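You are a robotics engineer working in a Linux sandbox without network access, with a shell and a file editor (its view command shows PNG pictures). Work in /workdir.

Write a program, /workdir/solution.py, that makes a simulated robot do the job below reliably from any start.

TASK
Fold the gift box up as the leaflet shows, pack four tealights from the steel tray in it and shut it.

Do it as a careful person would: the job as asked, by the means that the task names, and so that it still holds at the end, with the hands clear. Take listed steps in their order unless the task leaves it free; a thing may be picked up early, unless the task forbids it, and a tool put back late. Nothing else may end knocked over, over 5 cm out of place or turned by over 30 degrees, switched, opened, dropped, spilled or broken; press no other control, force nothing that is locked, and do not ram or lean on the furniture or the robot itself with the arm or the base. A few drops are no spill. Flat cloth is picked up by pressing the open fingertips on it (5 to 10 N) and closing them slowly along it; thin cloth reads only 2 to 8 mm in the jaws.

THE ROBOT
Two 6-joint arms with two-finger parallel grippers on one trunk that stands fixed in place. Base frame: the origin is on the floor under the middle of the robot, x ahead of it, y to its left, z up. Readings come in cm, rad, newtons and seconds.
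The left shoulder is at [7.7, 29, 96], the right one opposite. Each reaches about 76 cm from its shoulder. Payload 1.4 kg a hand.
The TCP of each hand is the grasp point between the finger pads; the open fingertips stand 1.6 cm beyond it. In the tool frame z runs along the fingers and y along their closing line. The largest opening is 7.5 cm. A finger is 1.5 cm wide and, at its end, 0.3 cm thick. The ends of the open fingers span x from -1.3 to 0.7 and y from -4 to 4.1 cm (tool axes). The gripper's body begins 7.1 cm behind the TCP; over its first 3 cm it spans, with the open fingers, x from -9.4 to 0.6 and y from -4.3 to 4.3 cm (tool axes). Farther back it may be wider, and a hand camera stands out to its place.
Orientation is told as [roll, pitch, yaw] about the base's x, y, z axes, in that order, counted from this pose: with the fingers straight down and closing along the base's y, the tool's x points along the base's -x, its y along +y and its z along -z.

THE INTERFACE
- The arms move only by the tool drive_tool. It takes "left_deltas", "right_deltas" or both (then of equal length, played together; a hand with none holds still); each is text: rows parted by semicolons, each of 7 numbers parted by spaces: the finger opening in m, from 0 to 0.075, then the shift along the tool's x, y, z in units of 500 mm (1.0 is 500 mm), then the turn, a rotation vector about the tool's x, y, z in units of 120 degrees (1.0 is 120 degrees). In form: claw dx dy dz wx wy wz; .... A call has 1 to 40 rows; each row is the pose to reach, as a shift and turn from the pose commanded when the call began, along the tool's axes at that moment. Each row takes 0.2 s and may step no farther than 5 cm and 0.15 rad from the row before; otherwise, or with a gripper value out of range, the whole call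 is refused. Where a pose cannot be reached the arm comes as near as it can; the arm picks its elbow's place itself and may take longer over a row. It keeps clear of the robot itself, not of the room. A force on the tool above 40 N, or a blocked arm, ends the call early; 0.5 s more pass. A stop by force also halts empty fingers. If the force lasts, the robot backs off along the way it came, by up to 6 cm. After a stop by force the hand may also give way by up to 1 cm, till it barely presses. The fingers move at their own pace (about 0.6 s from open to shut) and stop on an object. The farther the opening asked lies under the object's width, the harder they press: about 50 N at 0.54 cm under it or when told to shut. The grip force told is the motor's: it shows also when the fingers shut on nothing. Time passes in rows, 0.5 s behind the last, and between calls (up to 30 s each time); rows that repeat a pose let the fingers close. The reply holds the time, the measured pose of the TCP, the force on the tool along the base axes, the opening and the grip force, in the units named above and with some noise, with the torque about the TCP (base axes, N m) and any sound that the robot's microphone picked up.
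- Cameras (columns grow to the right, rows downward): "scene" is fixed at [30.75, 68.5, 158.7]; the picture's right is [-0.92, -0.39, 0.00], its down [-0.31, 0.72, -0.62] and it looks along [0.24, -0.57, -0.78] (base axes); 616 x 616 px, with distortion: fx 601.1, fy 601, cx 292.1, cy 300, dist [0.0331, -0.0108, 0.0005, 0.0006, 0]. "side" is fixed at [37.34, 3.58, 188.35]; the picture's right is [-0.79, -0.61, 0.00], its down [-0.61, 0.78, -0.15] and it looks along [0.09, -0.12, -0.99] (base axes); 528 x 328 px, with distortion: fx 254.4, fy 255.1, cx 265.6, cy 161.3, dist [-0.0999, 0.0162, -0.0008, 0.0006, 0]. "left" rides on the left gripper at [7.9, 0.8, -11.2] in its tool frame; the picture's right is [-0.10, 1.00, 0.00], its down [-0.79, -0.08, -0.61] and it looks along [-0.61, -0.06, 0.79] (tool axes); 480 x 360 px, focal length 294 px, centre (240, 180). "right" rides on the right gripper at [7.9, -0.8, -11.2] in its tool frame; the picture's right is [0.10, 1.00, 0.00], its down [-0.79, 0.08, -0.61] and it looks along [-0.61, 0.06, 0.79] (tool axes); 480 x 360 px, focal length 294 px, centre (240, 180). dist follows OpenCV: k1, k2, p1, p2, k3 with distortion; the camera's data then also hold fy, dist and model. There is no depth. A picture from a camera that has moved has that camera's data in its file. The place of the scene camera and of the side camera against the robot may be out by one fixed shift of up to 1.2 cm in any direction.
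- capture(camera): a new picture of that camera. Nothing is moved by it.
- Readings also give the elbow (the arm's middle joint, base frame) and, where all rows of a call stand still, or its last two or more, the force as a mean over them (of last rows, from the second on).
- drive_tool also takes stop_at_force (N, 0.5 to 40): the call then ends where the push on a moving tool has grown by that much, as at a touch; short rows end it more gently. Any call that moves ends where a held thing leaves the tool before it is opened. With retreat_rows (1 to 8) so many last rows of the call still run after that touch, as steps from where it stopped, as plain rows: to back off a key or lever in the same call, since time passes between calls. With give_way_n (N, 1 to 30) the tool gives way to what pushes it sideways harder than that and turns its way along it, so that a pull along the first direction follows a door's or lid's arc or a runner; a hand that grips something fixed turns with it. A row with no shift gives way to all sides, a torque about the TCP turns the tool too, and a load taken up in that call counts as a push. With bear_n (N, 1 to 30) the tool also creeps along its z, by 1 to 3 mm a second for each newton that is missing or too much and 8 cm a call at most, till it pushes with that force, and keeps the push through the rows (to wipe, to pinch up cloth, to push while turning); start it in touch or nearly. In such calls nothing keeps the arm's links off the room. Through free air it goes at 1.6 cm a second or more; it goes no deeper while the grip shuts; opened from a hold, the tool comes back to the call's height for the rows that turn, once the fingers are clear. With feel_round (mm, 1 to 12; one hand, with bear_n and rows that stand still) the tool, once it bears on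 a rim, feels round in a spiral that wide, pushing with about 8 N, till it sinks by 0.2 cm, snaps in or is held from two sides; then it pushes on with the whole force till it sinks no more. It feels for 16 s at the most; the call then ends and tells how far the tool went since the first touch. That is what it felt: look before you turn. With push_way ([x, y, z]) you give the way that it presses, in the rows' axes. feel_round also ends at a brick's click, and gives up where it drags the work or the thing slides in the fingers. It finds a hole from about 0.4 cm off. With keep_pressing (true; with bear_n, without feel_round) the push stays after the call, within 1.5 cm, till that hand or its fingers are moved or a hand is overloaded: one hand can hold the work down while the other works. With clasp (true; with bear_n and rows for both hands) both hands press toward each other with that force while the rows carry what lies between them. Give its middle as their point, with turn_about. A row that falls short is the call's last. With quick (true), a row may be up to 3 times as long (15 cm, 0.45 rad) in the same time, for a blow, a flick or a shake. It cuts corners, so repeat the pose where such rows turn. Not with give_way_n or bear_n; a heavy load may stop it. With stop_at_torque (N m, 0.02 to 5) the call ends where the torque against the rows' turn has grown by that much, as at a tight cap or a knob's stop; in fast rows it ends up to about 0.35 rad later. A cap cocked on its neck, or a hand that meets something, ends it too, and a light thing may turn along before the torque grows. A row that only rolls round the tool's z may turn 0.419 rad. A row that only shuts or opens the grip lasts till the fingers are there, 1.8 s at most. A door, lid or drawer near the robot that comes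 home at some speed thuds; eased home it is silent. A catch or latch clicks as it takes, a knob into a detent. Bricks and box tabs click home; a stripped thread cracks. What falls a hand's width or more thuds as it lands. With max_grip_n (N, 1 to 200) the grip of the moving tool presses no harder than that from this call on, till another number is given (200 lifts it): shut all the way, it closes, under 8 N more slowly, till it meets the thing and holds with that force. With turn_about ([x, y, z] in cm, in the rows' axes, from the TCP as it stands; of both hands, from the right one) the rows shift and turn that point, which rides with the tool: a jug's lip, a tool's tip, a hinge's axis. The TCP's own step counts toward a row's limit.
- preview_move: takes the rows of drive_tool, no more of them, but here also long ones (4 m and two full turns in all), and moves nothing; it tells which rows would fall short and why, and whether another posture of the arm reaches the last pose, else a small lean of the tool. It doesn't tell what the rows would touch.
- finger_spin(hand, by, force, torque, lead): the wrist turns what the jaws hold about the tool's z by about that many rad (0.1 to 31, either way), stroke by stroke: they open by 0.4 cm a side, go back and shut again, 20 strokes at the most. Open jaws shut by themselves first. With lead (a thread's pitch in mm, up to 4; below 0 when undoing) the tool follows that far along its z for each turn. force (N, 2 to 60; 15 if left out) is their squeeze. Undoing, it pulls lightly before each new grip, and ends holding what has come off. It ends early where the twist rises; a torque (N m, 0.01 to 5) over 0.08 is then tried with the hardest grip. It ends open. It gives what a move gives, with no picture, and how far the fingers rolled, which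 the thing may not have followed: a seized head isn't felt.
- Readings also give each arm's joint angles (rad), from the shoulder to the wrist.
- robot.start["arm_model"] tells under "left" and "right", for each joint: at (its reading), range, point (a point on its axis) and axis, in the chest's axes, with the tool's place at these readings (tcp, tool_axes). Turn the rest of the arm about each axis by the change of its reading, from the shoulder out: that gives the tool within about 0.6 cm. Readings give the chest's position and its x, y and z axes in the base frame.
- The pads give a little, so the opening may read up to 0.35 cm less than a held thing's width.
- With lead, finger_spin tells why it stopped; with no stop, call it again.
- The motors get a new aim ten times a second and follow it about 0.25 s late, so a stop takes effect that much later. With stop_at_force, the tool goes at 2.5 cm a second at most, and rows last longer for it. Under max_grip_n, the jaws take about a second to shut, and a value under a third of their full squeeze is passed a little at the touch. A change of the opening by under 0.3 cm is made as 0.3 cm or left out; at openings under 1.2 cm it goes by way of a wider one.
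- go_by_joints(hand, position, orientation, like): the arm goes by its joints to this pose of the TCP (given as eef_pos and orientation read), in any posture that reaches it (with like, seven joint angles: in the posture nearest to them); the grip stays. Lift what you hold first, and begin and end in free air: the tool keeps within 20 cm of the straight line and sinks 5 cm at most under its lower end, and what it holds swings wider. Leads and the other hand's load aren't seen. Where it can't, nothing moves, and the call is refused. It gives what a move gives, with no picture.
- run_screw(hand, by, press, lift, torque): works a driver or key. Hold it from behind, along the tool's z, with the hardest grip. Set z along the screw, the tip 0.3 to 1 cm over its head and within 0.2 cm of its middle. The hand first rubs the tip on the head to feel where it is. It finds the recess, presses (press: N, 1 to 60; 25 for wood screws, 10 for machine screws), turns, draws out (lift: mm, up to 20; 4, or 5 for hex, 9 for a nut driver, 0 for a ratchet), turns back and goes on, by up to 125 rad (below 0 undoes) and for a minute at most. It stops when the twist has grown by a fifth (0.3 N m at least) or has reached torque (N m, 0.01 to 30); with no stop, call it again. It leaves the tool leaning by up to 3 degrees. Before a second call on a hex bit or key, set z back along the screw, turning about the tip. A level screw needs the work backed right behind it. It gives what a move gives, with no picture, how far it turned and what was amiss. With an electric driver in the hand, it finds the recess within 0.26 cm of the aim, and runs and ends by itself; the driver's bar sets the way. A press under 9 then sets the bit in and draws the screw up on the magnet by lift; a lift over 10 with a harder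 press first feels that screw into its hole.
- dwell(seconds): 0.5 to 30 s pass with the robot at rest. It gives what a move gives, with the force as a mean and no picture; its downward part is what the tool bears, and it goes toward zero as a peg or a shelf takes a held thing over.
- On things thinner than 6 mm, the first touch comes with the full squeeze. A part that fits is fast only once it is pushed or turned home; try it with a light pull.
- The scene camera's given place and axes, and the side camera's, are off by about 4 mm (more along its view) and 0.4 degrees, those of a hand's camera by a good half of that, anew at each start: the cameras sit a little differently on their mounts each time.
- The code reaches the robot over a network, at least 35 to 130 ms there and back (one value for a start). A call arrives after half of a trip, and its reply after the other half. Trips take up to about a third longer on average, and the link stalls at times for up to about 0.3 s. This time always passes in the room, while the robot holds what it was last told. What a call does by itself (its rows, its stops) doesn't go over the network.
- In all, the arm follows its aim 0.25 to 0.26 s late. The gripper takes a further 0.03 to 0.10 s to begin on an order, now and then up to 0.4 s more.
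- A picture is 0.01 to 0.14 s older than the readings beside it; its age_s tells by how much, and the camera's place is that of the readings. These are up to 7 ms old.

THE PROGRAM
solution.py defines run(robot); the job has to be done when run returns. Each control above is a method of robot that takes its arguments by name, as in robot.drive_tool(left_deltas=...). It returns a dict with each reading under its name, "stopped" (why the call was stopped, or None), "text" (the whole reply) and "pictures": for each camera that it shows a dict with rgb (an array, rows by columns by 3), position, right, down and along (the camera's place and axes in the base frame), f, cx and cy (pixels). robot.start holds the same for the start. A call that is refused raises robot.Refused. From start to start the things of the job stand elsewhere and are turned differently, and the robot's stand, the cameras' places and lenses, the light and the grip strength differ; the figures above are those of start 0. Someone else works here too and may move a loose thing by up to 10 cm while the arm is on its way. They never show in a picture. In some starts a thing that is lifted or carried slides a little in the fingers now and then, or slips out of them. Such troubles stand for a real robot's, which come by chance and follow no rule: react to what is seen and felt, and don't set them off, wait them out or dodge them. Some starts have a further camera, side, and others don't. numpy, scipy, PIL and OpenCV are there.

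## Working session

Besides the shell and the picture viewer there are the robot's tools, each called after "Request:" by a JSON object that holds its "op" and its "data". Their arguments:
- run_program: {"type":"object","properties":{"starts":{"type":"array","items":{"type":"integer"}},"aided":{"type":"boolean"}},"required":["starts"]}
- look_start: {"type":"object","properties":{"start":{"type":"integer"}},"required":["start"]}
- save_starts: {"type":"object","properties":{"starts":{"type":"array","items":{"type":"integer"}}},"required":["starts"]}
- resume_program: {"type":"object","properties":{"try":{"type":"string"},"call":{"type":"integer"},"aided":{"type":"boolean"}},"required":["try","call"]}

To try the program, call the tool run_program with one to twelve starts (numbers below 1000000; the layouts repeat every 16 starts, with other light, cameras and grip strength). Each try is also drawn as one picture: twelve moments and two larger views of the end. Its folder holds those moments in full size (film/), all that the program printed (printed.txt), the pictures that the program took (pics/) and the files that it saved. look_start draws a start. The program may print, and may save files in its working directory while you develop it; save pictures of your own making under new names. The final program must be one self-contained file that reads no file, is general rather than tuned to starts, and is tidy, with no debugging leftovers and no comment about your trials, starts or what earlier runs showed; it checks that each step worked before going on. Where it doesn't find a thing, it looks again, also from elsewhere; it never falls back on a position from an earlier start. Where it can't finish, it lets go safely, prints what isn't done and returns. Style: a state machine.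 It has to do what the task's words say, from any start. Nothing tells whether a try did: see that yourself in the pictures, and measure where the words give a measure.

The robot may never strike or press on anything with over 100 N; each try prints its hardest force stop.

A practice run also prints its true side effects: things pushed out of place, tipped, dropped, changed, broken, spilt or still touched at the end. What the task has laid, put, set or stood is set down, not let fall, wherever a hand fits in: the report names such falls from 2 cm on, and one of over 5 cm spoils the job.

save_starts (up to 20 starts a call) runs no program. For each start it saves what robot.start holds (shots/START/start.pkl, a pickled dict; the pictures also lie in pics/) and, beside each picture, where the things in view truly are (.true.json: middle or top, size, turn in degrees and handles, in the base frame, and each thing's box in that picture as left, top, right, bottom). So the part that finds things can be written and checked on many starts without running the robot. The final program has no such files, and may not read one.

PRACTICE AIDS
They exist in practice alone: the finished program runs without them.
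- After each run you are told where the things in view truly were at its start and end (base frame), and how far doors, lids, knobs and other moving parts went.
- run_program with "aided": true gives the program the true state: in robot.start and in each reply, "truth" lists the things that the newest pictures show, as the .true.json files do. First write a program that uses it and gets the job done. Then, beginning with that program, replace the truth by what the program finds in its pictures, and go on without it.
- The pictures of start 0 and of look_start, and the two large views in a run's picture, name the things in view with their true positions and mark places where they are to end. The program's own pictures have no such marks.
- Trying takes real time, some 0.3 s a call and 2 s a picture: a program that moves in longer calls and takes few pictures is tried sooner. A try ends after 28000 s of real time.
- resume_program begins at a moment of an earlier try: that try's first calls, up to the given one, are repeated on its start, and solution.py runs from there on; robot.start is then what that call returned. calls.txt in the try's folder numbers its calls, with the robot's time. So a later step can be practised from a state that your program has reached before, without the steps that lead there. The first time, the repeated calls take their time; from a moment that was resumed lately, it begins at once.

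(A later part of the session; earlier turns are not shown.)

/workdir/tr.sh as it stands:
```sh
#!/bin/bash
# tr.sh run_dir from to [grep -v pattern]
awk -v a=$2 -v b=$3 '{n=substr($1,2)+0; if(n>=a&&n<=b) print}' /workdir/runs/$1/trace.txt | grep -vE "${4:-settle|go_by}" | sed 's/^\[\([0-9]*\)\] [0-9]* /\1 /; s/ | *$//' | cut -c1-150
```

Request:
{"op": "resume_program", "data": {"try": "runs/081_start2", "call": 225, "aided": true}}

```text
start 2: the program ran to its end; ended at 435 s after 52 calls; force stops 0; side effects: gift tray was pushed out of place; picture: runs/083_start2/film.png
truly, at the start (base frame, cm): gift box middle [32.5, 18.7, 74.1], turned 6.0 degrees; tealight middle [30.2, -35.4, 75.4], turned 116.0 degrees; gift box inside top [32.5, 18.9, 74.3], turned 6.0 degrees; tealight middle [38.9, -37.6, 75.4], turned 76.0 degrees; tealight middle [40.9, -29.6, 75.4], turned 96.0 degrees; tealight middle [32.2, -27.4, 75.4], turned 136.0 degrees; steel tray middle [35.5, -32.5, 74.6], turned -104.0 degrees; gift box inner wall middle [34.3, 2.3, 74.1], turned to 0.0 degrees (shut 90.0, open 0.0); gift box left front ear middle [23.3, 6.4, 74.1], turned to -0.0 degrees (shut 90.0, open 0.0); gift box wall top middle [34.0, 5.0, 74.1], turned to -0.0 degrees (shut 90.0, open 0.0); gift box front wall middle [33.7, 7.7, 74.1], turned to -0.0 degrees (shut 90.0, open 0.0); gift box left side middle [22.0, 17.6, 74.1], turned to -0.0 degrees (shut 90.0, open 0.0); gift box right front ear middle [44.3, 8.7, 74.1], turned to -0.0 degrees (shut 90.0, open 0.0); gift box right side middle [43.0, 19.9, 74.1], turned to 0.0 degrees (shut 90.0, open 0.0); leaflet middle [61.3, 8.7, 87.3], turned -106.0 degrees; gift box left back ear middle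 [20.8, 28.5, 74.1], turned to 0.0 degrees (shut 90.0, open 0.0)
truly, at the end (base frame, cm): gift box middle [37.7, -5.1, 74.2], turned 1.0 degrees; tealight middle [34.1, -43.0, 75.4], turned 128.0 degrees; gift box inside top [37.7, -4.9, 74.3], turned 1.0 degrees; tealight middle [43.1, -43.3, 75.4], turned 88.0 degrees; tealight middle [43.4, -35.2, 75.4], turned 108.0 degrees; tealight middle [34.4, -34.8, 75.4], turned 148.0 degrees; gift box back wall middle [37.5, 6.0, 74.2], turned to -0.0 degrees (shut 90.0, open 0.0); gift box left back ear middle [28.7, 5.8, 76.5], turned to -11.0 degrees (shut 90.0, open 0.0); gift box inner wall middle [37.8, -14.6, 79.6], turned to 71.0 degrees (shut 90.0, open 0.0); gift box left side middle [29.4, -5.2, 76.6], turned to 86.8 degrees (shut 90.0, open 0.0); gift box wall top middle [37.8, -16.7, 78.3], turned to 33.3 degrees (shut 90.0, open 0.0); gift box front wall middle [37.8, -15.2, 76.1], turned to 52.0 degrees (shut 90.0, open 0.0); gift box left front ear middle [32.4, -13.7, 76.7], turned to 85.6 degrees (shut 90.0, open 0.0); gift box right front ear middle [43.5, -13.7, 77.0], turned to 82.1 degrees (shut 90.0, open 0.0); gift box right back ear middle [46.1, 6.1, 76.5], turned to -0.6 degrees (shut 90.0, open 0.0); gift box lid middle [37.4, 16.6, 74.1], turned to 0.0 degrees (shut 90.0, open 0.0)
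truly, parts that move: gift box inner wall turns from 90 (shut) to 0 (open) degrees: 0 at the start, 0 to 122.8 on the way, 71 at the end; gift box left front ear turns from 90 (shut) to 0 (open) degrees: -0 at the start, -29.2 to 149.7 on the way, 85.6 at the end; gift box wall top turns from 90 (shut) to 0 (open) degrees: -0 at the start, -0 to 60.3 on the way, 33.3 at the end; gift box front wall turns from 90 (shut) to 0 (open) degrees: -0 at the start, -0.1 to 92.3 on the way, 52 at the end; gift box left side turns from 90 (shut) to 0 (open) degrees: -0 at the start, -0 to 149 on the way, 86.8 at the end; gift box right front ear turns from 90 (shut) to 0 (open) degrees: -0 at the start, -5.6 to 143.9 on the way, 82.1 at the end; gift box right side turns from 90 (shut) to 0 (open) degrees: 0 at the start, 0 to 138.4 on the way, 87.9 at the end; gift box left back ear turns from 90 (shut) to 0 (open) degrees: 0 at the start, -29.7 to 1.2 on the way, -11 at the end
```

```bash
cd /workdir; cat runs/083_start2/log.txt | cut -c1-120; ./tr.sh 083_start2 243 290 'go_by|look|settle'; sed -n 30,100p src/b_box.py | grep -n -i "ear" | head
```

```text
[228] look ri 79/113 x2 box -0.3 -0.4 0 z0.2 | fr=54~1(51) rim=24~6(14) in=21~5(32) s+=82~1(80) fe+=84~1(82?) s-=83~3(82
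   [240]  !! ['stopped in row 1 (right hand): the held thing left the tool']
   [242]  !! ['stopped in row 2 (right hand): the held thing left the tool']
   [244]  !! ['stopped in row 2 (right hand): the held thing left the tool']
   [246]  !! ['stopped in row 2 (right hand): the held thing left the tool']
grip 8 0 248
grip 14 0 255
grip 14 8 262
grip 14 -8 269
243  r 0.1,-7.2,0.8 err 0.1,0.3,0.4 g2.4 N3 F6 | in=118 rim=40
244  r 0.2,-7.6,0.7 err 0.2,0.2,0.3 g1.9 N2 F1 | in=121 rim=44
245  r 0.3,-7.7,0.7 err 0.3,0.1,0.3 g1.8 N6 F2 | fr=90 in=123
246  r 0.4,-7.8,0.7 err 0.4,0.3,0.3 g1.1 N7 F1 | in=122 rim=55 | 37.8 -3.2 0
247  r 0.4,-7.9,0.7 err 0.4,0.3,0.3 g1.1 N5 F4 | rim=56
248  r 0.4,-7.9,0.6 err 0.4,0.8,0.3 g0.8 N42 F7 | s-=88 s+=88 rim=58
249  r 0.1,-8.1,0.6 err 0.1,0.3,0.0 g1.1 N4 F2 | rim=55 | 37.7 -3.3 0
250  r -0.3,-8.5,2.4 err -0.3,-0.2,-0.9 g1.2 N6 F5 | bk=2 in=120 | 37.2 -3.8 -1 tilt 5
253 grip r -0.2,-8.4,3.2 err -0.2,-0.1,-0.1 g1.2 N8 F1
254  r -0.4,-8.5,0.6 err -0.4,-0.2,-1.9 g0.9 N8 F3 | bk=-0 rim=58 | 37.1 -3.7 0
255  r -0.4,-8.7,0.0 err -0.4,-0.3,-1.0 g0.9 N9 F18 | in=120 rim=60
256  r -0.4,-8.7,0.2 err -0.4,-0.4,0.2 g1.3 N2 F4 | in=118 rim=56 | 37.2 -4.2 0
257  r -0.4,-8.5,2.5 err -0.4,-0.2,-0.8 g1.3 N3 F5 | bk=2 in=119 | 37.2 -4.1 0 tilt 6
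260 grip r -0.0,-8.6,3.2 err -0.0,-0.3,-0.1 g1.3 N13 F6 |  | 37.3 -4.3 -1 tilt 8
261  r -0.8,-8.9,0.4 err -0.8,-0.6,-2.1 g0.9 N12 F1 | bk=0 in=120 rim=59 | 36.9 -4.2 0
262  r -0.7,-9.0,0.1 err -0.7,-0.7,-0.9 g0.9 N12 F18 | in=119 rim=60
263  r -0.6,-8.8,0.2 err -0.6,-0.5,0.1 g1.2 N0 F4 | in=118 rim=58 | 36.9 -4.3 0
264  r -0.4,-8.7,2.2 err -0.4,-0.4,-1.1 g1.4 N10 F7 | bk=1 in=119 rim=55 | 37.1 -4.3 0 tilt 4
267 grip r -0.1,-8.9,2.9 err -0.1,-0.6,-0.4 g1.5 N18 F8
268  r -0.5,-9.1,0.5 err -0.5,-0.8,-2.0 g1.0 N10 F1 | bk=-2 in=120 rim=59 | 37.1 -4.4 0 tilt 2
269  r -0.6,-9.2,0.0 err -0.6,-0.9,-1.0 g1.0 N10 F19 | in=119 rim=60 | 37.0 -4.4 0 tilt 2
270  r -0.1,-8.5,0.2 err -0.1,-0.1,0.2 g1.4 N1 F3 | bk=-0 in=118 rim=54 | 37.4 -4.0 0
271  r -0.0,-8.2,2.8 err -0.0,0.2,-0.5 g1.3 N2 F4 | bk=2 in=120 | 37.5 -3.6 0 tilt 7
274 grip r -0.2,-8.6,3.1 err -0.2,-0.3,-0.2 g0.9 N23 F3 | in=121 rim=58
275  r -0.3,-7.7,0.8 err -0.3,0.6,-1.7 g0.9 N25 F5 | in=120 rim=60 | 37.1 -2.9 0 tilt 2
276  r -0.3,-7.6,0.1 err -0.3,0.7,-0.9 g1.0 N27 F19 | bk=0 | 37.2 -2.9 0
277  r 0.5,-8.2,11.3 err 0.5,0.1,0.3 g2.9 N0 F2 | fr=52 in=71 fe-=86 s-=87 fe+=82 rim=33 | 37.7 -5.1 1
26:        panels["front ear" + tag] = Panel("side" + tag, (0, -8.32), (-1, 0), sided(
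28:        panels["back ear" + tag] = Panel("side" + tag, (0, 8.32), (1, 0), sided(
```

```bash
cd /workdir; wc src/*.py dev.py; ls; cat src/a_geometry.py src/b_box.py
```

```text
   174    682   5530 src/a_geometry.py
   122    669   5231 src/b_box.py
   235   1620  12598 src/c_pictures.py
   276   1568  13841 src/d_belief.py
   303   1599  13772 src/e_arms.py
   398   2280  19874 src/f_folding.py
   231   1316  11865 src/g_packing.py
   254   1022  10396 src/h_job.py
   131    688   9552 dev.py
  2124  11444 102659 total
__pycache__
cam.py
dev.py
ed.py
ex3.py
ex4.py
ex5.py
lg.py
lib.py
mock.py
mont.py
old
pics
runs
shots
sm.py
solution.py
src
start0
t_fits.py
t_ident.py
t_off.py
t_ref.py
t_search.py
t_see.py
t_shelf.py
t_tip.py
tr.sh
v
vis.py
"""Fold a mailer box from its flat blank, pack four tealights in it and shut it.

A model of the card is fitted to the pictures before and after each deed. The state machine
at the end of the file goes on only when that fit shows that the deed has worked.
"""
import re
from collections import Counter
from contextlib import suppress
from itertools import product

import cv2
import numpy as np
from scipy import ndimage
from scipy.spatial.transform import Rotation

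# ---------------------------------------------------------------- geometry
# Lengths are in cm, forces in N; angles are in degrees unless they are joint angles.

HANDS = ("left", "right")
FINGERS_DOWN = np.diag([-1.0, 1.0, -1.0])


class Failed(Exception):
    """A step that cannot be finished."""


class Lost(Failed):
    """A picture in which the box is not recognised."""


def rotation(vector):
    return cv2.Rodrigues(np.asarray(vector, float))[0]


def rotation_vector(matrix):
    return Rotation.from_matrix(matrix).as_rotvec()


def rx(degrees):
    return rotation([np.radians(degrees), 0, 0])


def ry(degrees):
    return rotation([0, np.radians(degrees), 0])


def rz(degrees):
    return rotation([0, 0, np.radians(degrees)])


def sin(degrees):
    return np.sin(np.radians(degrees))


def cos(degrees):
    return np.cos(np.radians(degrees))


def wrap(degrees):
    return (degrees + 180) % 360 - 180


def azimuth(vector):
    return np.degrees(np.arctan2(vector[1], vector[0]))


def pose(turn=None, place=(0, 0, 0)):
    m = np.eye(4)
    if turn is not None:
        m[:3, :3] = turn
    m[:3, 3] = place
    return m


def shift(x=0.0, y=0.0, z=0.0):
    return pose(place=(x, y, z))


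def inverse(m):
    return pose(m[:3, :3].T, -m[:3, :3].T @ m[:3, 3])


def apply(m, points):
    return np.asarray(points, float) @ m[:3, :3].T + m[:3, 3]


def turn_about(vector, point):
    r = rotation(vector)
    return pose(r, point - r @ point)


def between(a, b, share):
    turn = rotation(share * rotation_vector(a[:3, :3].T @ b[:3, :3]))
    return pose(a[:3, :3] @ turn, a[:3, 3] + share * (b[:3, 3] - a[:3, 3]))


def apart(a, b):
    """Distance and angle (rad) between two poses."""
    return (np.linalg.norm(b[:3, 3] - a[:3, 3]),
            np.linalg.norm(rotation_vector(a[:3, :3].T @ b[:3, :3])))


def twists_at(axes, point):
    """Unit shifts along three axes (columns) and unit turns about them, through a point."""
    return np.block([[axes.T, np.zeros((3, 3))], [np.cross(point, axes.T), axes.T]])


def attitude(yaw, lean=0.0, toward=0.0):
    """Tool axes. The fingers' sloping sides face `yaw` and the camera sits opposite;
    the fingers point `lean` off the vertical, toward `yaw` + `toward`."""
    return rz(yaw + toward) @ ry(-lean) @ rz(-toward) @ FINGERS_DOWN


# ---------------------------------------------------------------- arm kinematics

JOINTS = [0, 1, 3, 4, 5, 6]
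TIP = shift(z=1.6)  # the fingertips, seen from the TCP


class Chain:
    """Kinematics of one arm, up to the point between its fingertips."""

    def __init__(self, model, chest):
        self.zero = np.array(model["at"])[JOINTS]
        self.limits = np.array(model["range"])[JOINTS]
        self.points = apply(chest, np.array(model["point"])[JOINTS])
        axes = np.array(model["axis"])[JOINTS] @ chest[:3, :3].T
        self.axes = axes / np.linalg.norm(axes, axis=1)[:, None]
        tool = Rotation.from_matrix(np.array(model["tool_axes"]).T).as_matrix()
        self.home = chest @ pose(tool, model["tcp"]) @ TIP

    def forward(self, q):
        """The tip's pose, and a point on each joint's axis with that axis."""
        m, points, axes = np.eye(4), np.empty((6, 3)), np.empty((6, 3))
        for i in range(6):
            points[i] = m[:3, :3] @ self.points[i] + m[:3, 3]
            axes[i] = m[:3, :3] @ self.axes[i]
            m = m @ turn_about(self.axes[i] * (q[i] - self.zero[i]), self.points[i])
        return m @ self.home, points, axes

    def tip(self, q):
        return self.forward(q)[0]

    def jacobian(self, q):
        m, points, axes = self.forward(q)
        return np.vstack([np.cross(axes, m[:3, 3] - points).T, axes.T])

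    def guess(self, goal):
        offset = goal[:3, 3] - self.points[0]
        bearing = np.arctan2(offset[1], offset[0])
        fin = np.arctan2(-goal[1, 0], -goal[0, 0])
        roll = np.radians(wrap(np.degrees(fin - bearing)))
        return np.array([bearing, 0.7, 1.5, 0.9, 1.57, np.clip(roll, -2, 2)]) * [
            np.sign(self.axes[0][2]), 1, 1, 1, 1, -np.sign(self.axes[0][2])]

    def solve(self, goal, q, low, high):
        """Joint angles for a tip pose; at a joint's limit the place counts before the attitude."""
        weight = np.array([1, 1, 1, 4, 4, 4.0])
        q = np.clip(q, low, high)
        for _ in range(40):
            m, points, axes = self.forward(q)
            turn = cv2.Rodrigues(goal[:3, :3] @ m[:3, :3].T)[0].ravel()
            error = np.r_[goal[:3, 3] - m[:3, 3], turn] * weight
            jac = np.vstack([np.cross(axes, m[:3, 3] - points).T, axes.T]) * weight[:, None]
            for _ in range(2):
                step = np.linalg.solve(jac.T @ jac + 0.05 * np.eye(6), jac.T @ error)
                held = ((q <= low) & (step < 0)) | ((q >= high) & (step > 0))
                if not held.any():
                    break
                jac[:, held] = 0
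            if np.abs(step).max() < 2e-4:
                break
            q = np.clip(q + step * min(1, 0.3 / np.abs(step).max()), low, high)
        return q


# ---------------------------------------------------------------- the box's cut
# Box frame: origin under the middle of the floor, y toward the lid, z up.
# Panels of the +x side end in "+", their mirror images in "-".

CARD = 0.26
HALF_WIDTH, HALF_LENGTH, EAR_CREASE = 8.15, 8.65, 8.32
WALL, RIM, INNER_WALL, LID, FLAP, WING = 4.77, 0.68, 4.68, 16.3, 3.83, 4.01


class Panel:
    """A convex piece of card, hinged on its parent; the outline lies in the flat blank."""

    def __init__(self, parent, pivot, axis, outline):
        self.parent = parent
        self.pivot = np.array([*pivot, CARD / 2])
        self.axis = np.array([*axis, 0.0])
        outline = np.array(outline, float)
        self.corners = np.c_[outline, np.zeros(len(outline))]
        sides = np.roll(outline, -1, 0) - outline
        outward = np.c_[sides[:, 1], -sides[:, 0], np.zeros(len(sides))]
        self.normals = np.vstack([outward, [0, 0, 1], [0, 0, -1]])
        self.levels = np.r_[(outward[:, :2] * outline).sum(1), CARD, 0]
        samples, tangents = [], []
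        for corner, side in zip(outline, sides):
            length = np.linalg.norm(side)
            count = max(1, int(length / 0.55))
            samples += [[*(corner + side * (i + 0.5) / count), 0] for i in range(count)]
            tangents += [[*(side / length), 0]] * count
        self.samples, self.tangents = np.array(samples), np.array(tangents)
        self.on_crease = (np.abs(np.cross(self.samples - self.pivot, self.axis)[:, 2]) < 1e-6) & bool(parent)


def cut_blank():
    def mirror(outline):
        return [(-x, y) for x, y in outline][::-1]

    def whole(half):
        return half + mirror(half)

    panels = {
        "floor": Panel(None, (0, 0), (1, 0), whole([(8.15, -8.65), (8.15, 8.65)])),
        "front": Panel("floor", (0, -8.65), (-1, 0), whole([(8.2, -13.42), (8.2, -8.65)])),
        "rim": Panel("front", (0, -13.42), (-1, 0), whole([(7.9, -14.1), (8.1, -13.42)])),
        "inner": Panel("rim", (0, -14.1), (-1, 0), whole([(7.55, -18.78), (7.85, -14.1)])),
        "back": Panel("floor", (0, 8.65), (1, 0), whole([(8.15, 8.65), (8.15, 13.42)])),
        "lid": Panel("back", (0, 13.42), (1, 0), whole([(7.65, 13.42), (7.65, 29.72)])),
        "flap": Panel("lid", (0, 29.72), (1, 0), whole([(7.1, 29.72), (6.0, 33.55)])),
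    }
    for s, tag in ((1, "+"), (-1, "-")):
        sided = list if s > 0 else mirror
        panels["side" + tag] = Panel("floor", (8.15 * s, 0), (0, -s), sided(
            [(8.15, -8.32), (12.9, -8.32), (12.9, 8.32), (8.15, 8.32)]))
        panels["front ear" + tag] = Panel("side" + tag, (0, -8.32), (-1, 0), sided(
            [(8.4, -14.3), (11.65, -14.3), (12.7, -12.3), (12.7, -8.32), (8.4, -8.32)]))
        panels["back ear" + tag] = Panel("side" + tag, (0, 8.32), (1, 0), sided(
            [(8.45, 8.32), (12.72, 8.32), (12.72, 11.9), (11.66, 13.78), (8.45, 13.78)]))
        panels["wing" + tag] = Panel("lid", (7.65 * s, 0), (0, -s), sided(
            [(7.65, 13.9), (8.95, 14.5), (10.0, 15.6), (10.85, 16.8), (11.66, 18.3),
             (11.66, 27.4), (7.65, 28.8)]))
    return panels


PANELS = cut_blank()
NAMES = list(PANELS)
HINGES = NAMES[1:]


def hangs_on(name, hinge):
    while name is not None and name != hinge:
        name = PANELS[name].parent
    return name is not None


PARENTS = np.array([NAMES.index(panel.parent or "floor") for panel in PANELS.values()])
MOVES_WITH = np.array([[hangs_on(name, hinge) for hinge in HINGES] for name in NAMES], float)


def panel_poses(box, angles):
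    poses = {}
    for name, panel in PANELS.items():
        if panel.parent is None:
            poses[name] = box
        else:
            fold = turn_about(panel.axis * np.radians(angles.get(name, 0.0)), panel.pivot)
            poses[name] = poses[panel.parent] @ fold
    return poses


def first_hits(poses, origin, directions):
    """For each ray the index of the first panel that it meets (or -1), and how far off."""
    depth, index = np.full(len(directions), 1e9), np.full(len(directions), -1)
    for i, (name, panel) in enumerate(PANELS.items()):
        local = inverse(poses[name])
        rate = directions @ local[:3, :3].T @ panel.normals.T
        rate[np.abs(rate) < 1e-9] = 1e-9
        crossing = (panel.levels - panel.normals @ apply(local, origin)) / rate
        enters = np.where(rate < 0, crossing, 0).max(1)
        leaves = np.where(rate > 0, crossing, 1e9).min(1)
        nearer = (enters < leaves) & (enters < depth)
        depth[nearer], index[nearer] = enters[nearer], i
    return index, depth


def heading(degrees):
    """In the upright plane across a crease (x inward, z up): where a panel folded so far points."""
    return np.array([-cos(degrees), sin(degrees)])


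def on_panels(folds, lengths, off=CARD / 2):
    """In that plane: the end of a row of panels, moved `off` the last one's outer face."""
    total = np.cumsum(folds)
    return [0, CARD / 2] + heading(total) @ lengths + off * heading(total[-1] - 90)


def on_inner_wall(front, roll, along, off=CARD / 2):
    return on_panels([front, 0.55 * roll, 0.45 * roll], [WALL, RIM, along], off)


def on_lid(back, lid, along, off=CARD / 2):
    return on_panels([back, lid], [WALL, along], off)
```

```bash
cd /workdir; cat src/e_arms.py
```

```text
# ---------------------------------------------------------------- moving the arms

STIFFNESS = np.array([80, 80, 80, 12, 10, 10.0])  # of the joints, N m per rad
DEAD_BAND = np.array([0.007, 0.024, 0.0165, 0.021, 0.021, 0.015])  # from their friction, rad
SAG = np.array([0, 0.0045, 0.002, 0, 0, 0])  # under the arm's weight, rad
WRIST = (-4.4, 0, -18.3)  # seen from the fingertips
RIGHT_LIMIT = -38.5  # for the wrist: a wall with a shelf may stand on that side


class Stop:
    """A place on a hand's way: the tip's pose, the opening, and the force to push with
    at a point that lies `aside` along the fingers' closing line."""

    def __init__(self, tip, gap=None, force=(0, 0, 0), speed=2.5, aside=0.0):
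        self.tip, self.gap, self.speed = tip, gap, speed
        self.force = np.r_[force, np.cross(aside * tip[:3, 1], force)]


class Arm:
    """Turns ways of the true fingertips into commands that allow for the joints' offsets,
    friction and softness."""

    def __init__(self, hand, chain, belief, reply):
        self.hand, self.chain, self.belief = hand, chain, belief
        self.read(reply)
        self.restart()

    def restart(self):
        self.command = self.chain.tip(self.joints)
        self.aim, self.lead = self.joints.copy(), np.zeros(6)
        self.gap, self.force, self.extra = self.opening, np.zeros(6), np.zeros(6)

    def read(self, reply):
        self.joints = np.array(reply[self.hand + "_joint angles"])[JOINTS]
        self.opening = reply[self.hand + "_finger_gap"]
        self.squeeze = reply[self.hand + "_grip_force"]

    @property
    def tip(self):
        return self.belief.true_tip(self.hand, self.joints)

    @property
    def aimed_tip(self):
        return self.belief.true_tip(self.hand, self.aim)

    def solve(self, tip, near=None):
        """The joint readings at which the true fingertips stand at a pose."""
        offsets, tip = self.belief.offsets(self.hand), shift(*-self.belief.arm_shift(self.hand)) @ tip
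        low, high = self.chain.limits.T + offsets + [[0.06], [-0.06]]
        low[2], high[3] = 0.7 + offsets[2], 1.42 + offsets[3]
        start = self.chain.guess(tip) if near is None else near + offsets
        return self.chain.solve(tip, start, low, high) - offsets

    def posture(self, tip):
        """The joint readings for a pose, and how far short of it they fall."""
        q = self.solve(tip)
        distance, angle = apart(tip, self.belief.true_tip(self.hand, q))
        return q, distance + 10 * angle

    def bearing(self, point):
        return azimuth(point - self.chain.points[0])

    def radius(self, point):
        return np.linalg.norm((point - self.chain.points[0])[:2])

    def awkwardness(self, *tips):
        total = 0
        for tip in tips:
            q, shortfall = self.posture(tip)
            total += (shortfall + 0.3 * abs(q[5]) + 0.004 * (self.radius(tip[:3, 3]) - 36) ** 2
                      + max(0, RIGHT_LIMIT - apply(tip, WRIST)[1]))
        return total

    def reaching(self, point, lean, offset=shift()):
        """A pose at a point, with the camera toward the shoulder as far as the wrist has room."""
        for turn in range(0, 81, 10):
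            tip = pose(attitude(self.bearing(point) - turn, lean), point) @ offset
            if apply(tip, WRIST)[1] > RIGHT_LIMIT:
                break
        return tip

    def viewpoint(self, point, distance):
        """A pose from which the hand's camera sees a point well clear of the fingers."""
        return self.reaching(point, np.clip(3 * (self.radius(point) - 42), 0, 35),
                             shift(distance * sin(23) - 7.9, 0, 12.8 - distance * cos(23)))

    def steps(self, stops):
        """Joint aims, openings and forces, one for each row."""
        tip, q, gap, force, steps = self.aimed_tip, self.aim, self.gap, self.force, []
        for stop in stops:
            end_gap = gap if stop.gap is None else stop.gap
            distance, angle = apart(tip, stop.tip)
            count = int(np.ceil(max(distance / stop.speed, angle / min(0.13, 0.1 * stop.speed),
                                    abs(end_gap - gap) / 2.5,
                                    np.linalg.norm(stop.force[:3] - force[:3]) / 4, 0.1) - 0.05))
            for i in range(1, count + 1):
                share = i / count
                q = self.solve(between(tip, stop.tip, share), q)
                steps.append((q, gap + share * (end_gap - gap), force + share * (stop.force - force)))
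            tip, gap, force = stop.tip, end_gap, stop.force
        return steps

    def command_for(self, q, lead, force):
        torque = self.chain.jacobian(q).T @ (force + self.extra) / 100
        low, high = self.chain.limits.T + [[0.005], [-0.005]]
        return self.chain.tip(np.clip(q + lead - SAG + torque / STIFFNESS, low, high))

    def commands(self, steps):
        """Lead each joint by its dead band in the way that it has to go."""
        rows, lack = [], (self.aim - self.joints) * (not self.force.any())
        for q, gap, force in steps:
            rate = np.clip((q - self.aim + lack) / 0.003, -1, 1)
            self.lead = rate * DEAD_BAND + (1 - np.abs(rate)) * self.lead * 0.7
            lack = 0.6 * lack
            self.aim, self.gap, self.force = q, gap, force
            rows.append((self.command_for(q, self.lead, force), gap))
        return rows

    def text_for(self, rows):
        """The rows (tip pose, opening) as drive_tool takes them."""
        origin, lines = TIP @ inverse(self.command), []
        for self.command, gap in rows:
            delta = origin @ self.command @ inverse(TIP)
            numbers = np.r_[np.clip(gap, 0, 7.5) / 100, delta[:3, 3] / 50,
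                            rotation_vector(delta[:3, :3]) / np.radians(120)]
            lines.append(" ".join(f"{n:.6f}" for n in numbers))
        return "; ".join(lines)

    def insist(self, limit):
        """Push harder from now on, by what would take up the tip's lag."""
        jacobian = self.chain.jacobian(self.joints)[:3]
        softness = jacobian / STIFFNESS @ jacobian.T / 100
        extra = self.extra[:3] + 0.5 * np.linalg.solve(softness, (self.aimed_tip - self.tip)[:3, 3])
        self.extra[:3] = extra * limit / max(limit, np.linalg.norm(extra))

    def correction(self):
        """A row that takes up what the joints still lack of their aims."""
        lack = self.aim - self.joints
        onward = np.sign(lack) * np.maximum(np.sign(lack) * self.lead + np.abs(lack), DEAD_BAND)
        self.lead = np.where(np.abs(lack) > 0.003, np.clip(onward, -2 * DEAD_BAND, 2 * DEAD_BAND),
                             0.5 * self.lead)
        return [(self.command_for(self.aim, self.lead, self.force), self.gap)]


class Stopped(Failed):
    """A move that the robot cut short."""


class Body:
    """The robot: both arms and the cameras."""

    def __init__(self, robot):
        self.robot = robot
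        start = robot.start
        chest = pose(np.array(start["chest axes"]).T, start["chest position"])
        chains = {hand: Chain(start["arm_model"][hand], chest) for hand in HANDS}
        self.belief = Belief(chains)
        self.arms = {hand: Arm(hand, chains[hand], self.belief, start) for hand in HANDS}
        self.fixed_cameras = [name for name in start["pictures"] if name not in HANDS]

    def call(self, control, **arguments):
        reply = getattr(self.robot, control)(**arguments)
        if "left_joint angles" in reply:
            for arm in self.arms.values():
                arm.read(reply)
        return reply

    def view(self, name):
        picture = self.call("capture", camera=name)["pictures"][name]
        return View(name, picture, {hand: arm.joints for hand, arm in self.arms.items()},
                    {hand: arm.opening for hand, arm in self.arms.items()})

    def wait(self, seconds):
        self.call("dwell", seconds=seconds)

    def play(self, rows, through=True, **options):
        """Send rows (tip pose, opening) for one hand or both, split where they step too far."""
        length = max(len(r) for r in rows.values())
        rows = {hand: r + r[-1:] * (length - len(r)) for hand, r in rows.items()}
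        last = {hand: self.arms[hand].command for hand in rows}
        fine = {hand: [] for hand in rows}
        to_tcp = inverse(TIP)
        for i in range(length):
            spans = [apart(last[hand] @ to_tcp, rows[hand][i][0] @ to_tcp) for hand in rows]
            parts = int(max(max(d / 4.7, a / 0.147) for d, a in spans)) + 1
            for hand in rows:
                tip, gap = rows[hand][i]
                fine[hand] += [(between(last[hand], tip, (k + 1) / parts), gap) for k in range(parts)]
                last[hand] = tip
        done, count = 0, len(next(iter(fine.values())))
        while done < count:
            reply = self.call("drive_tool", **options, **{
                hand + "_deltas": self.arms[hand].text_for(fine[hand][done:done + 40])
                for hand in fine})
            stop = reply["stopped"] or ""
            shortfalls = [float(cm) + 10 * float(rad) for cm, rad in
                          re.findall(r"short by ([\d.]+) cm and ([\d.]+) rad", reply["text"])]
            if through and "held thing left" in stop:
                done += int(re.search(r"row (\d+)", stop)[1])
            elif stop or max(shortfalls, default=0) > 3:
                for hand in fine:
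                    self.arms[hand].restart()
                raise Stopped(stop or "out of reach")
            else:
                done += 40
            if stop or shortfalls:  # the robot now counts from where the hands stand
                for hand in fine:
                    self.arms[hand].command = self.arms[hand].chain.tip(self.arms[hand].joints)
                if stop or done < count:
                    return self.play({hand: fine[hand][min(done, count - 1):] for hand in fine}, through, **options)

    def move(self, hand, *stops, **options):
        self.move_both({hand: stops}, **options)

    def move_both(self, ways, **options):
        self.play({hand: self.arms[hand].commands(self.arms[hand].steps(stops))
                   for hand, stops in ways.items()}, **options)

    def trace(self, hand, *ways, limit=4):
        """Go along one list of stops after the other, pushing harder where the hand lags."""
        arm = self.arms[hand]
        for stops in ways:
            self.move(hand, *stops)
            arm.insist(limit)
        arm.extra = np.zeros(6)

    def grip(self, hand, gap, force=200):
        """Move the fingers alone, and wait until they are there."""
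        arm = self.arms[hand]
        arm.gap = gap
        self.play({hand: [(arm.command, gap)]}, max_grip_n=force)

    def settle(self, hand, tolerance=0.25, tries=2):
        """Bring a hand that is in free air to where it was sent."""
        arm = self.arms[hand]
        for _ in range(tries):
            if apart(arm.tip, arm.aimed_tip)[0] < tolerance:
                break
            self.play({hand: arm.correction()})

    def swing(self, hand, tip):
        """Go by the joints; this also makes the robot's own aim known again."""
        arm = self.arms[hand]
        q = arm.solve(tip)
        command = arm.chain.tip(q)
        tcp = command @ inverse(TIP)
        angles = Rotation.from_matrix(tcp[:3, :3] @ FINGERS_DOWN).as_euler("xyz")
        reply = self.call("go_by_joints", hand=hand, position=tcp[:3, 3].tolist(),
                          orientation=angles.tolist(), like=np.insert(q, 2, 0).tolist())
        if reply["stopped"]:
            arm.restart()
            raise Stopped(reply["stopped"])
        arm.command, arm.aim = command, q
        arm.lead, arm.force, arm.extra = np.zeros((3, 6))


OUTER, MIDDLE, INNER = -1, 0, 1  # of the two fingers, across a crease


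class Section:
    """A hand that works in the upright plane across a crease, its fingers closing in that plane:
    x runs inward from the crease, z up from the table."""

    def __init__(self, arm, hinge, along=0.0, samples=((0, 0), (0, -35))):
        """`samples` are pairs of x and lean that the hand will have to reach."""
        self.arm, self.hinge, self.along = arm, hinge, along
        costs = {}
        for self.yaw in (90, -90):
            costs[self.yaw] = arm.awkwardness(*[self.stop((x, 1), lean).tip for x, lean in samples])
        self.yaw = min(costs, key=costs.get)
        self.awkwardness = costs[self.yaw]

    @property
    def frame(self):
        panel = PANELS[self.hinge]
        inward = np.cross(panel.axis, [0, 0, 1])
        origin = panel.pivot * [1, 1, 0] + np.abs(panel.axis) * self.along
        return self.arm.belief.box @ pose(rz(azimuth(inward)), origin)

    @property
    def sense(self):
        return -np.sign(self.yaw)

    @property
    def lean(self):
        return np.degrees(np.arcsin(self.sense * self.arm.tip[2, 1]))

    def stop(self, point, lean=0.0, finger=MIDDLE, gap=0.0, force=(0, 0), speed=2.5,
             opening=None, share=1.0):
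        """One finger at a point, the hand leaning outward. `opening` is asked for instead of
        `gap` to squeeze; with a `share` under 1 the other finger bears part of the force."""
        x, z = np.asarray(point) - finger * gap / 2 * np.array([cos(lean), sin(lean)])
        frame = self.frame
        tip = frame @ pose(ry(-lean) @ attitude(self.yaw), (x, 0, z))
        return Stop(tip, gap if opening is None else opening, frame[:3, :3] @ [force[0], 0, force[1]],
                    speed, finger * self.sense * share * gap / 2)

    def where(self, finger):
        """Where a finger has got to."""
        tip = inverse(self.frame) @ self.arm.tip
        return apply(tip, (0, finger * self.sense * self.arm.opening / 2, 0))[[0, 2]]
```

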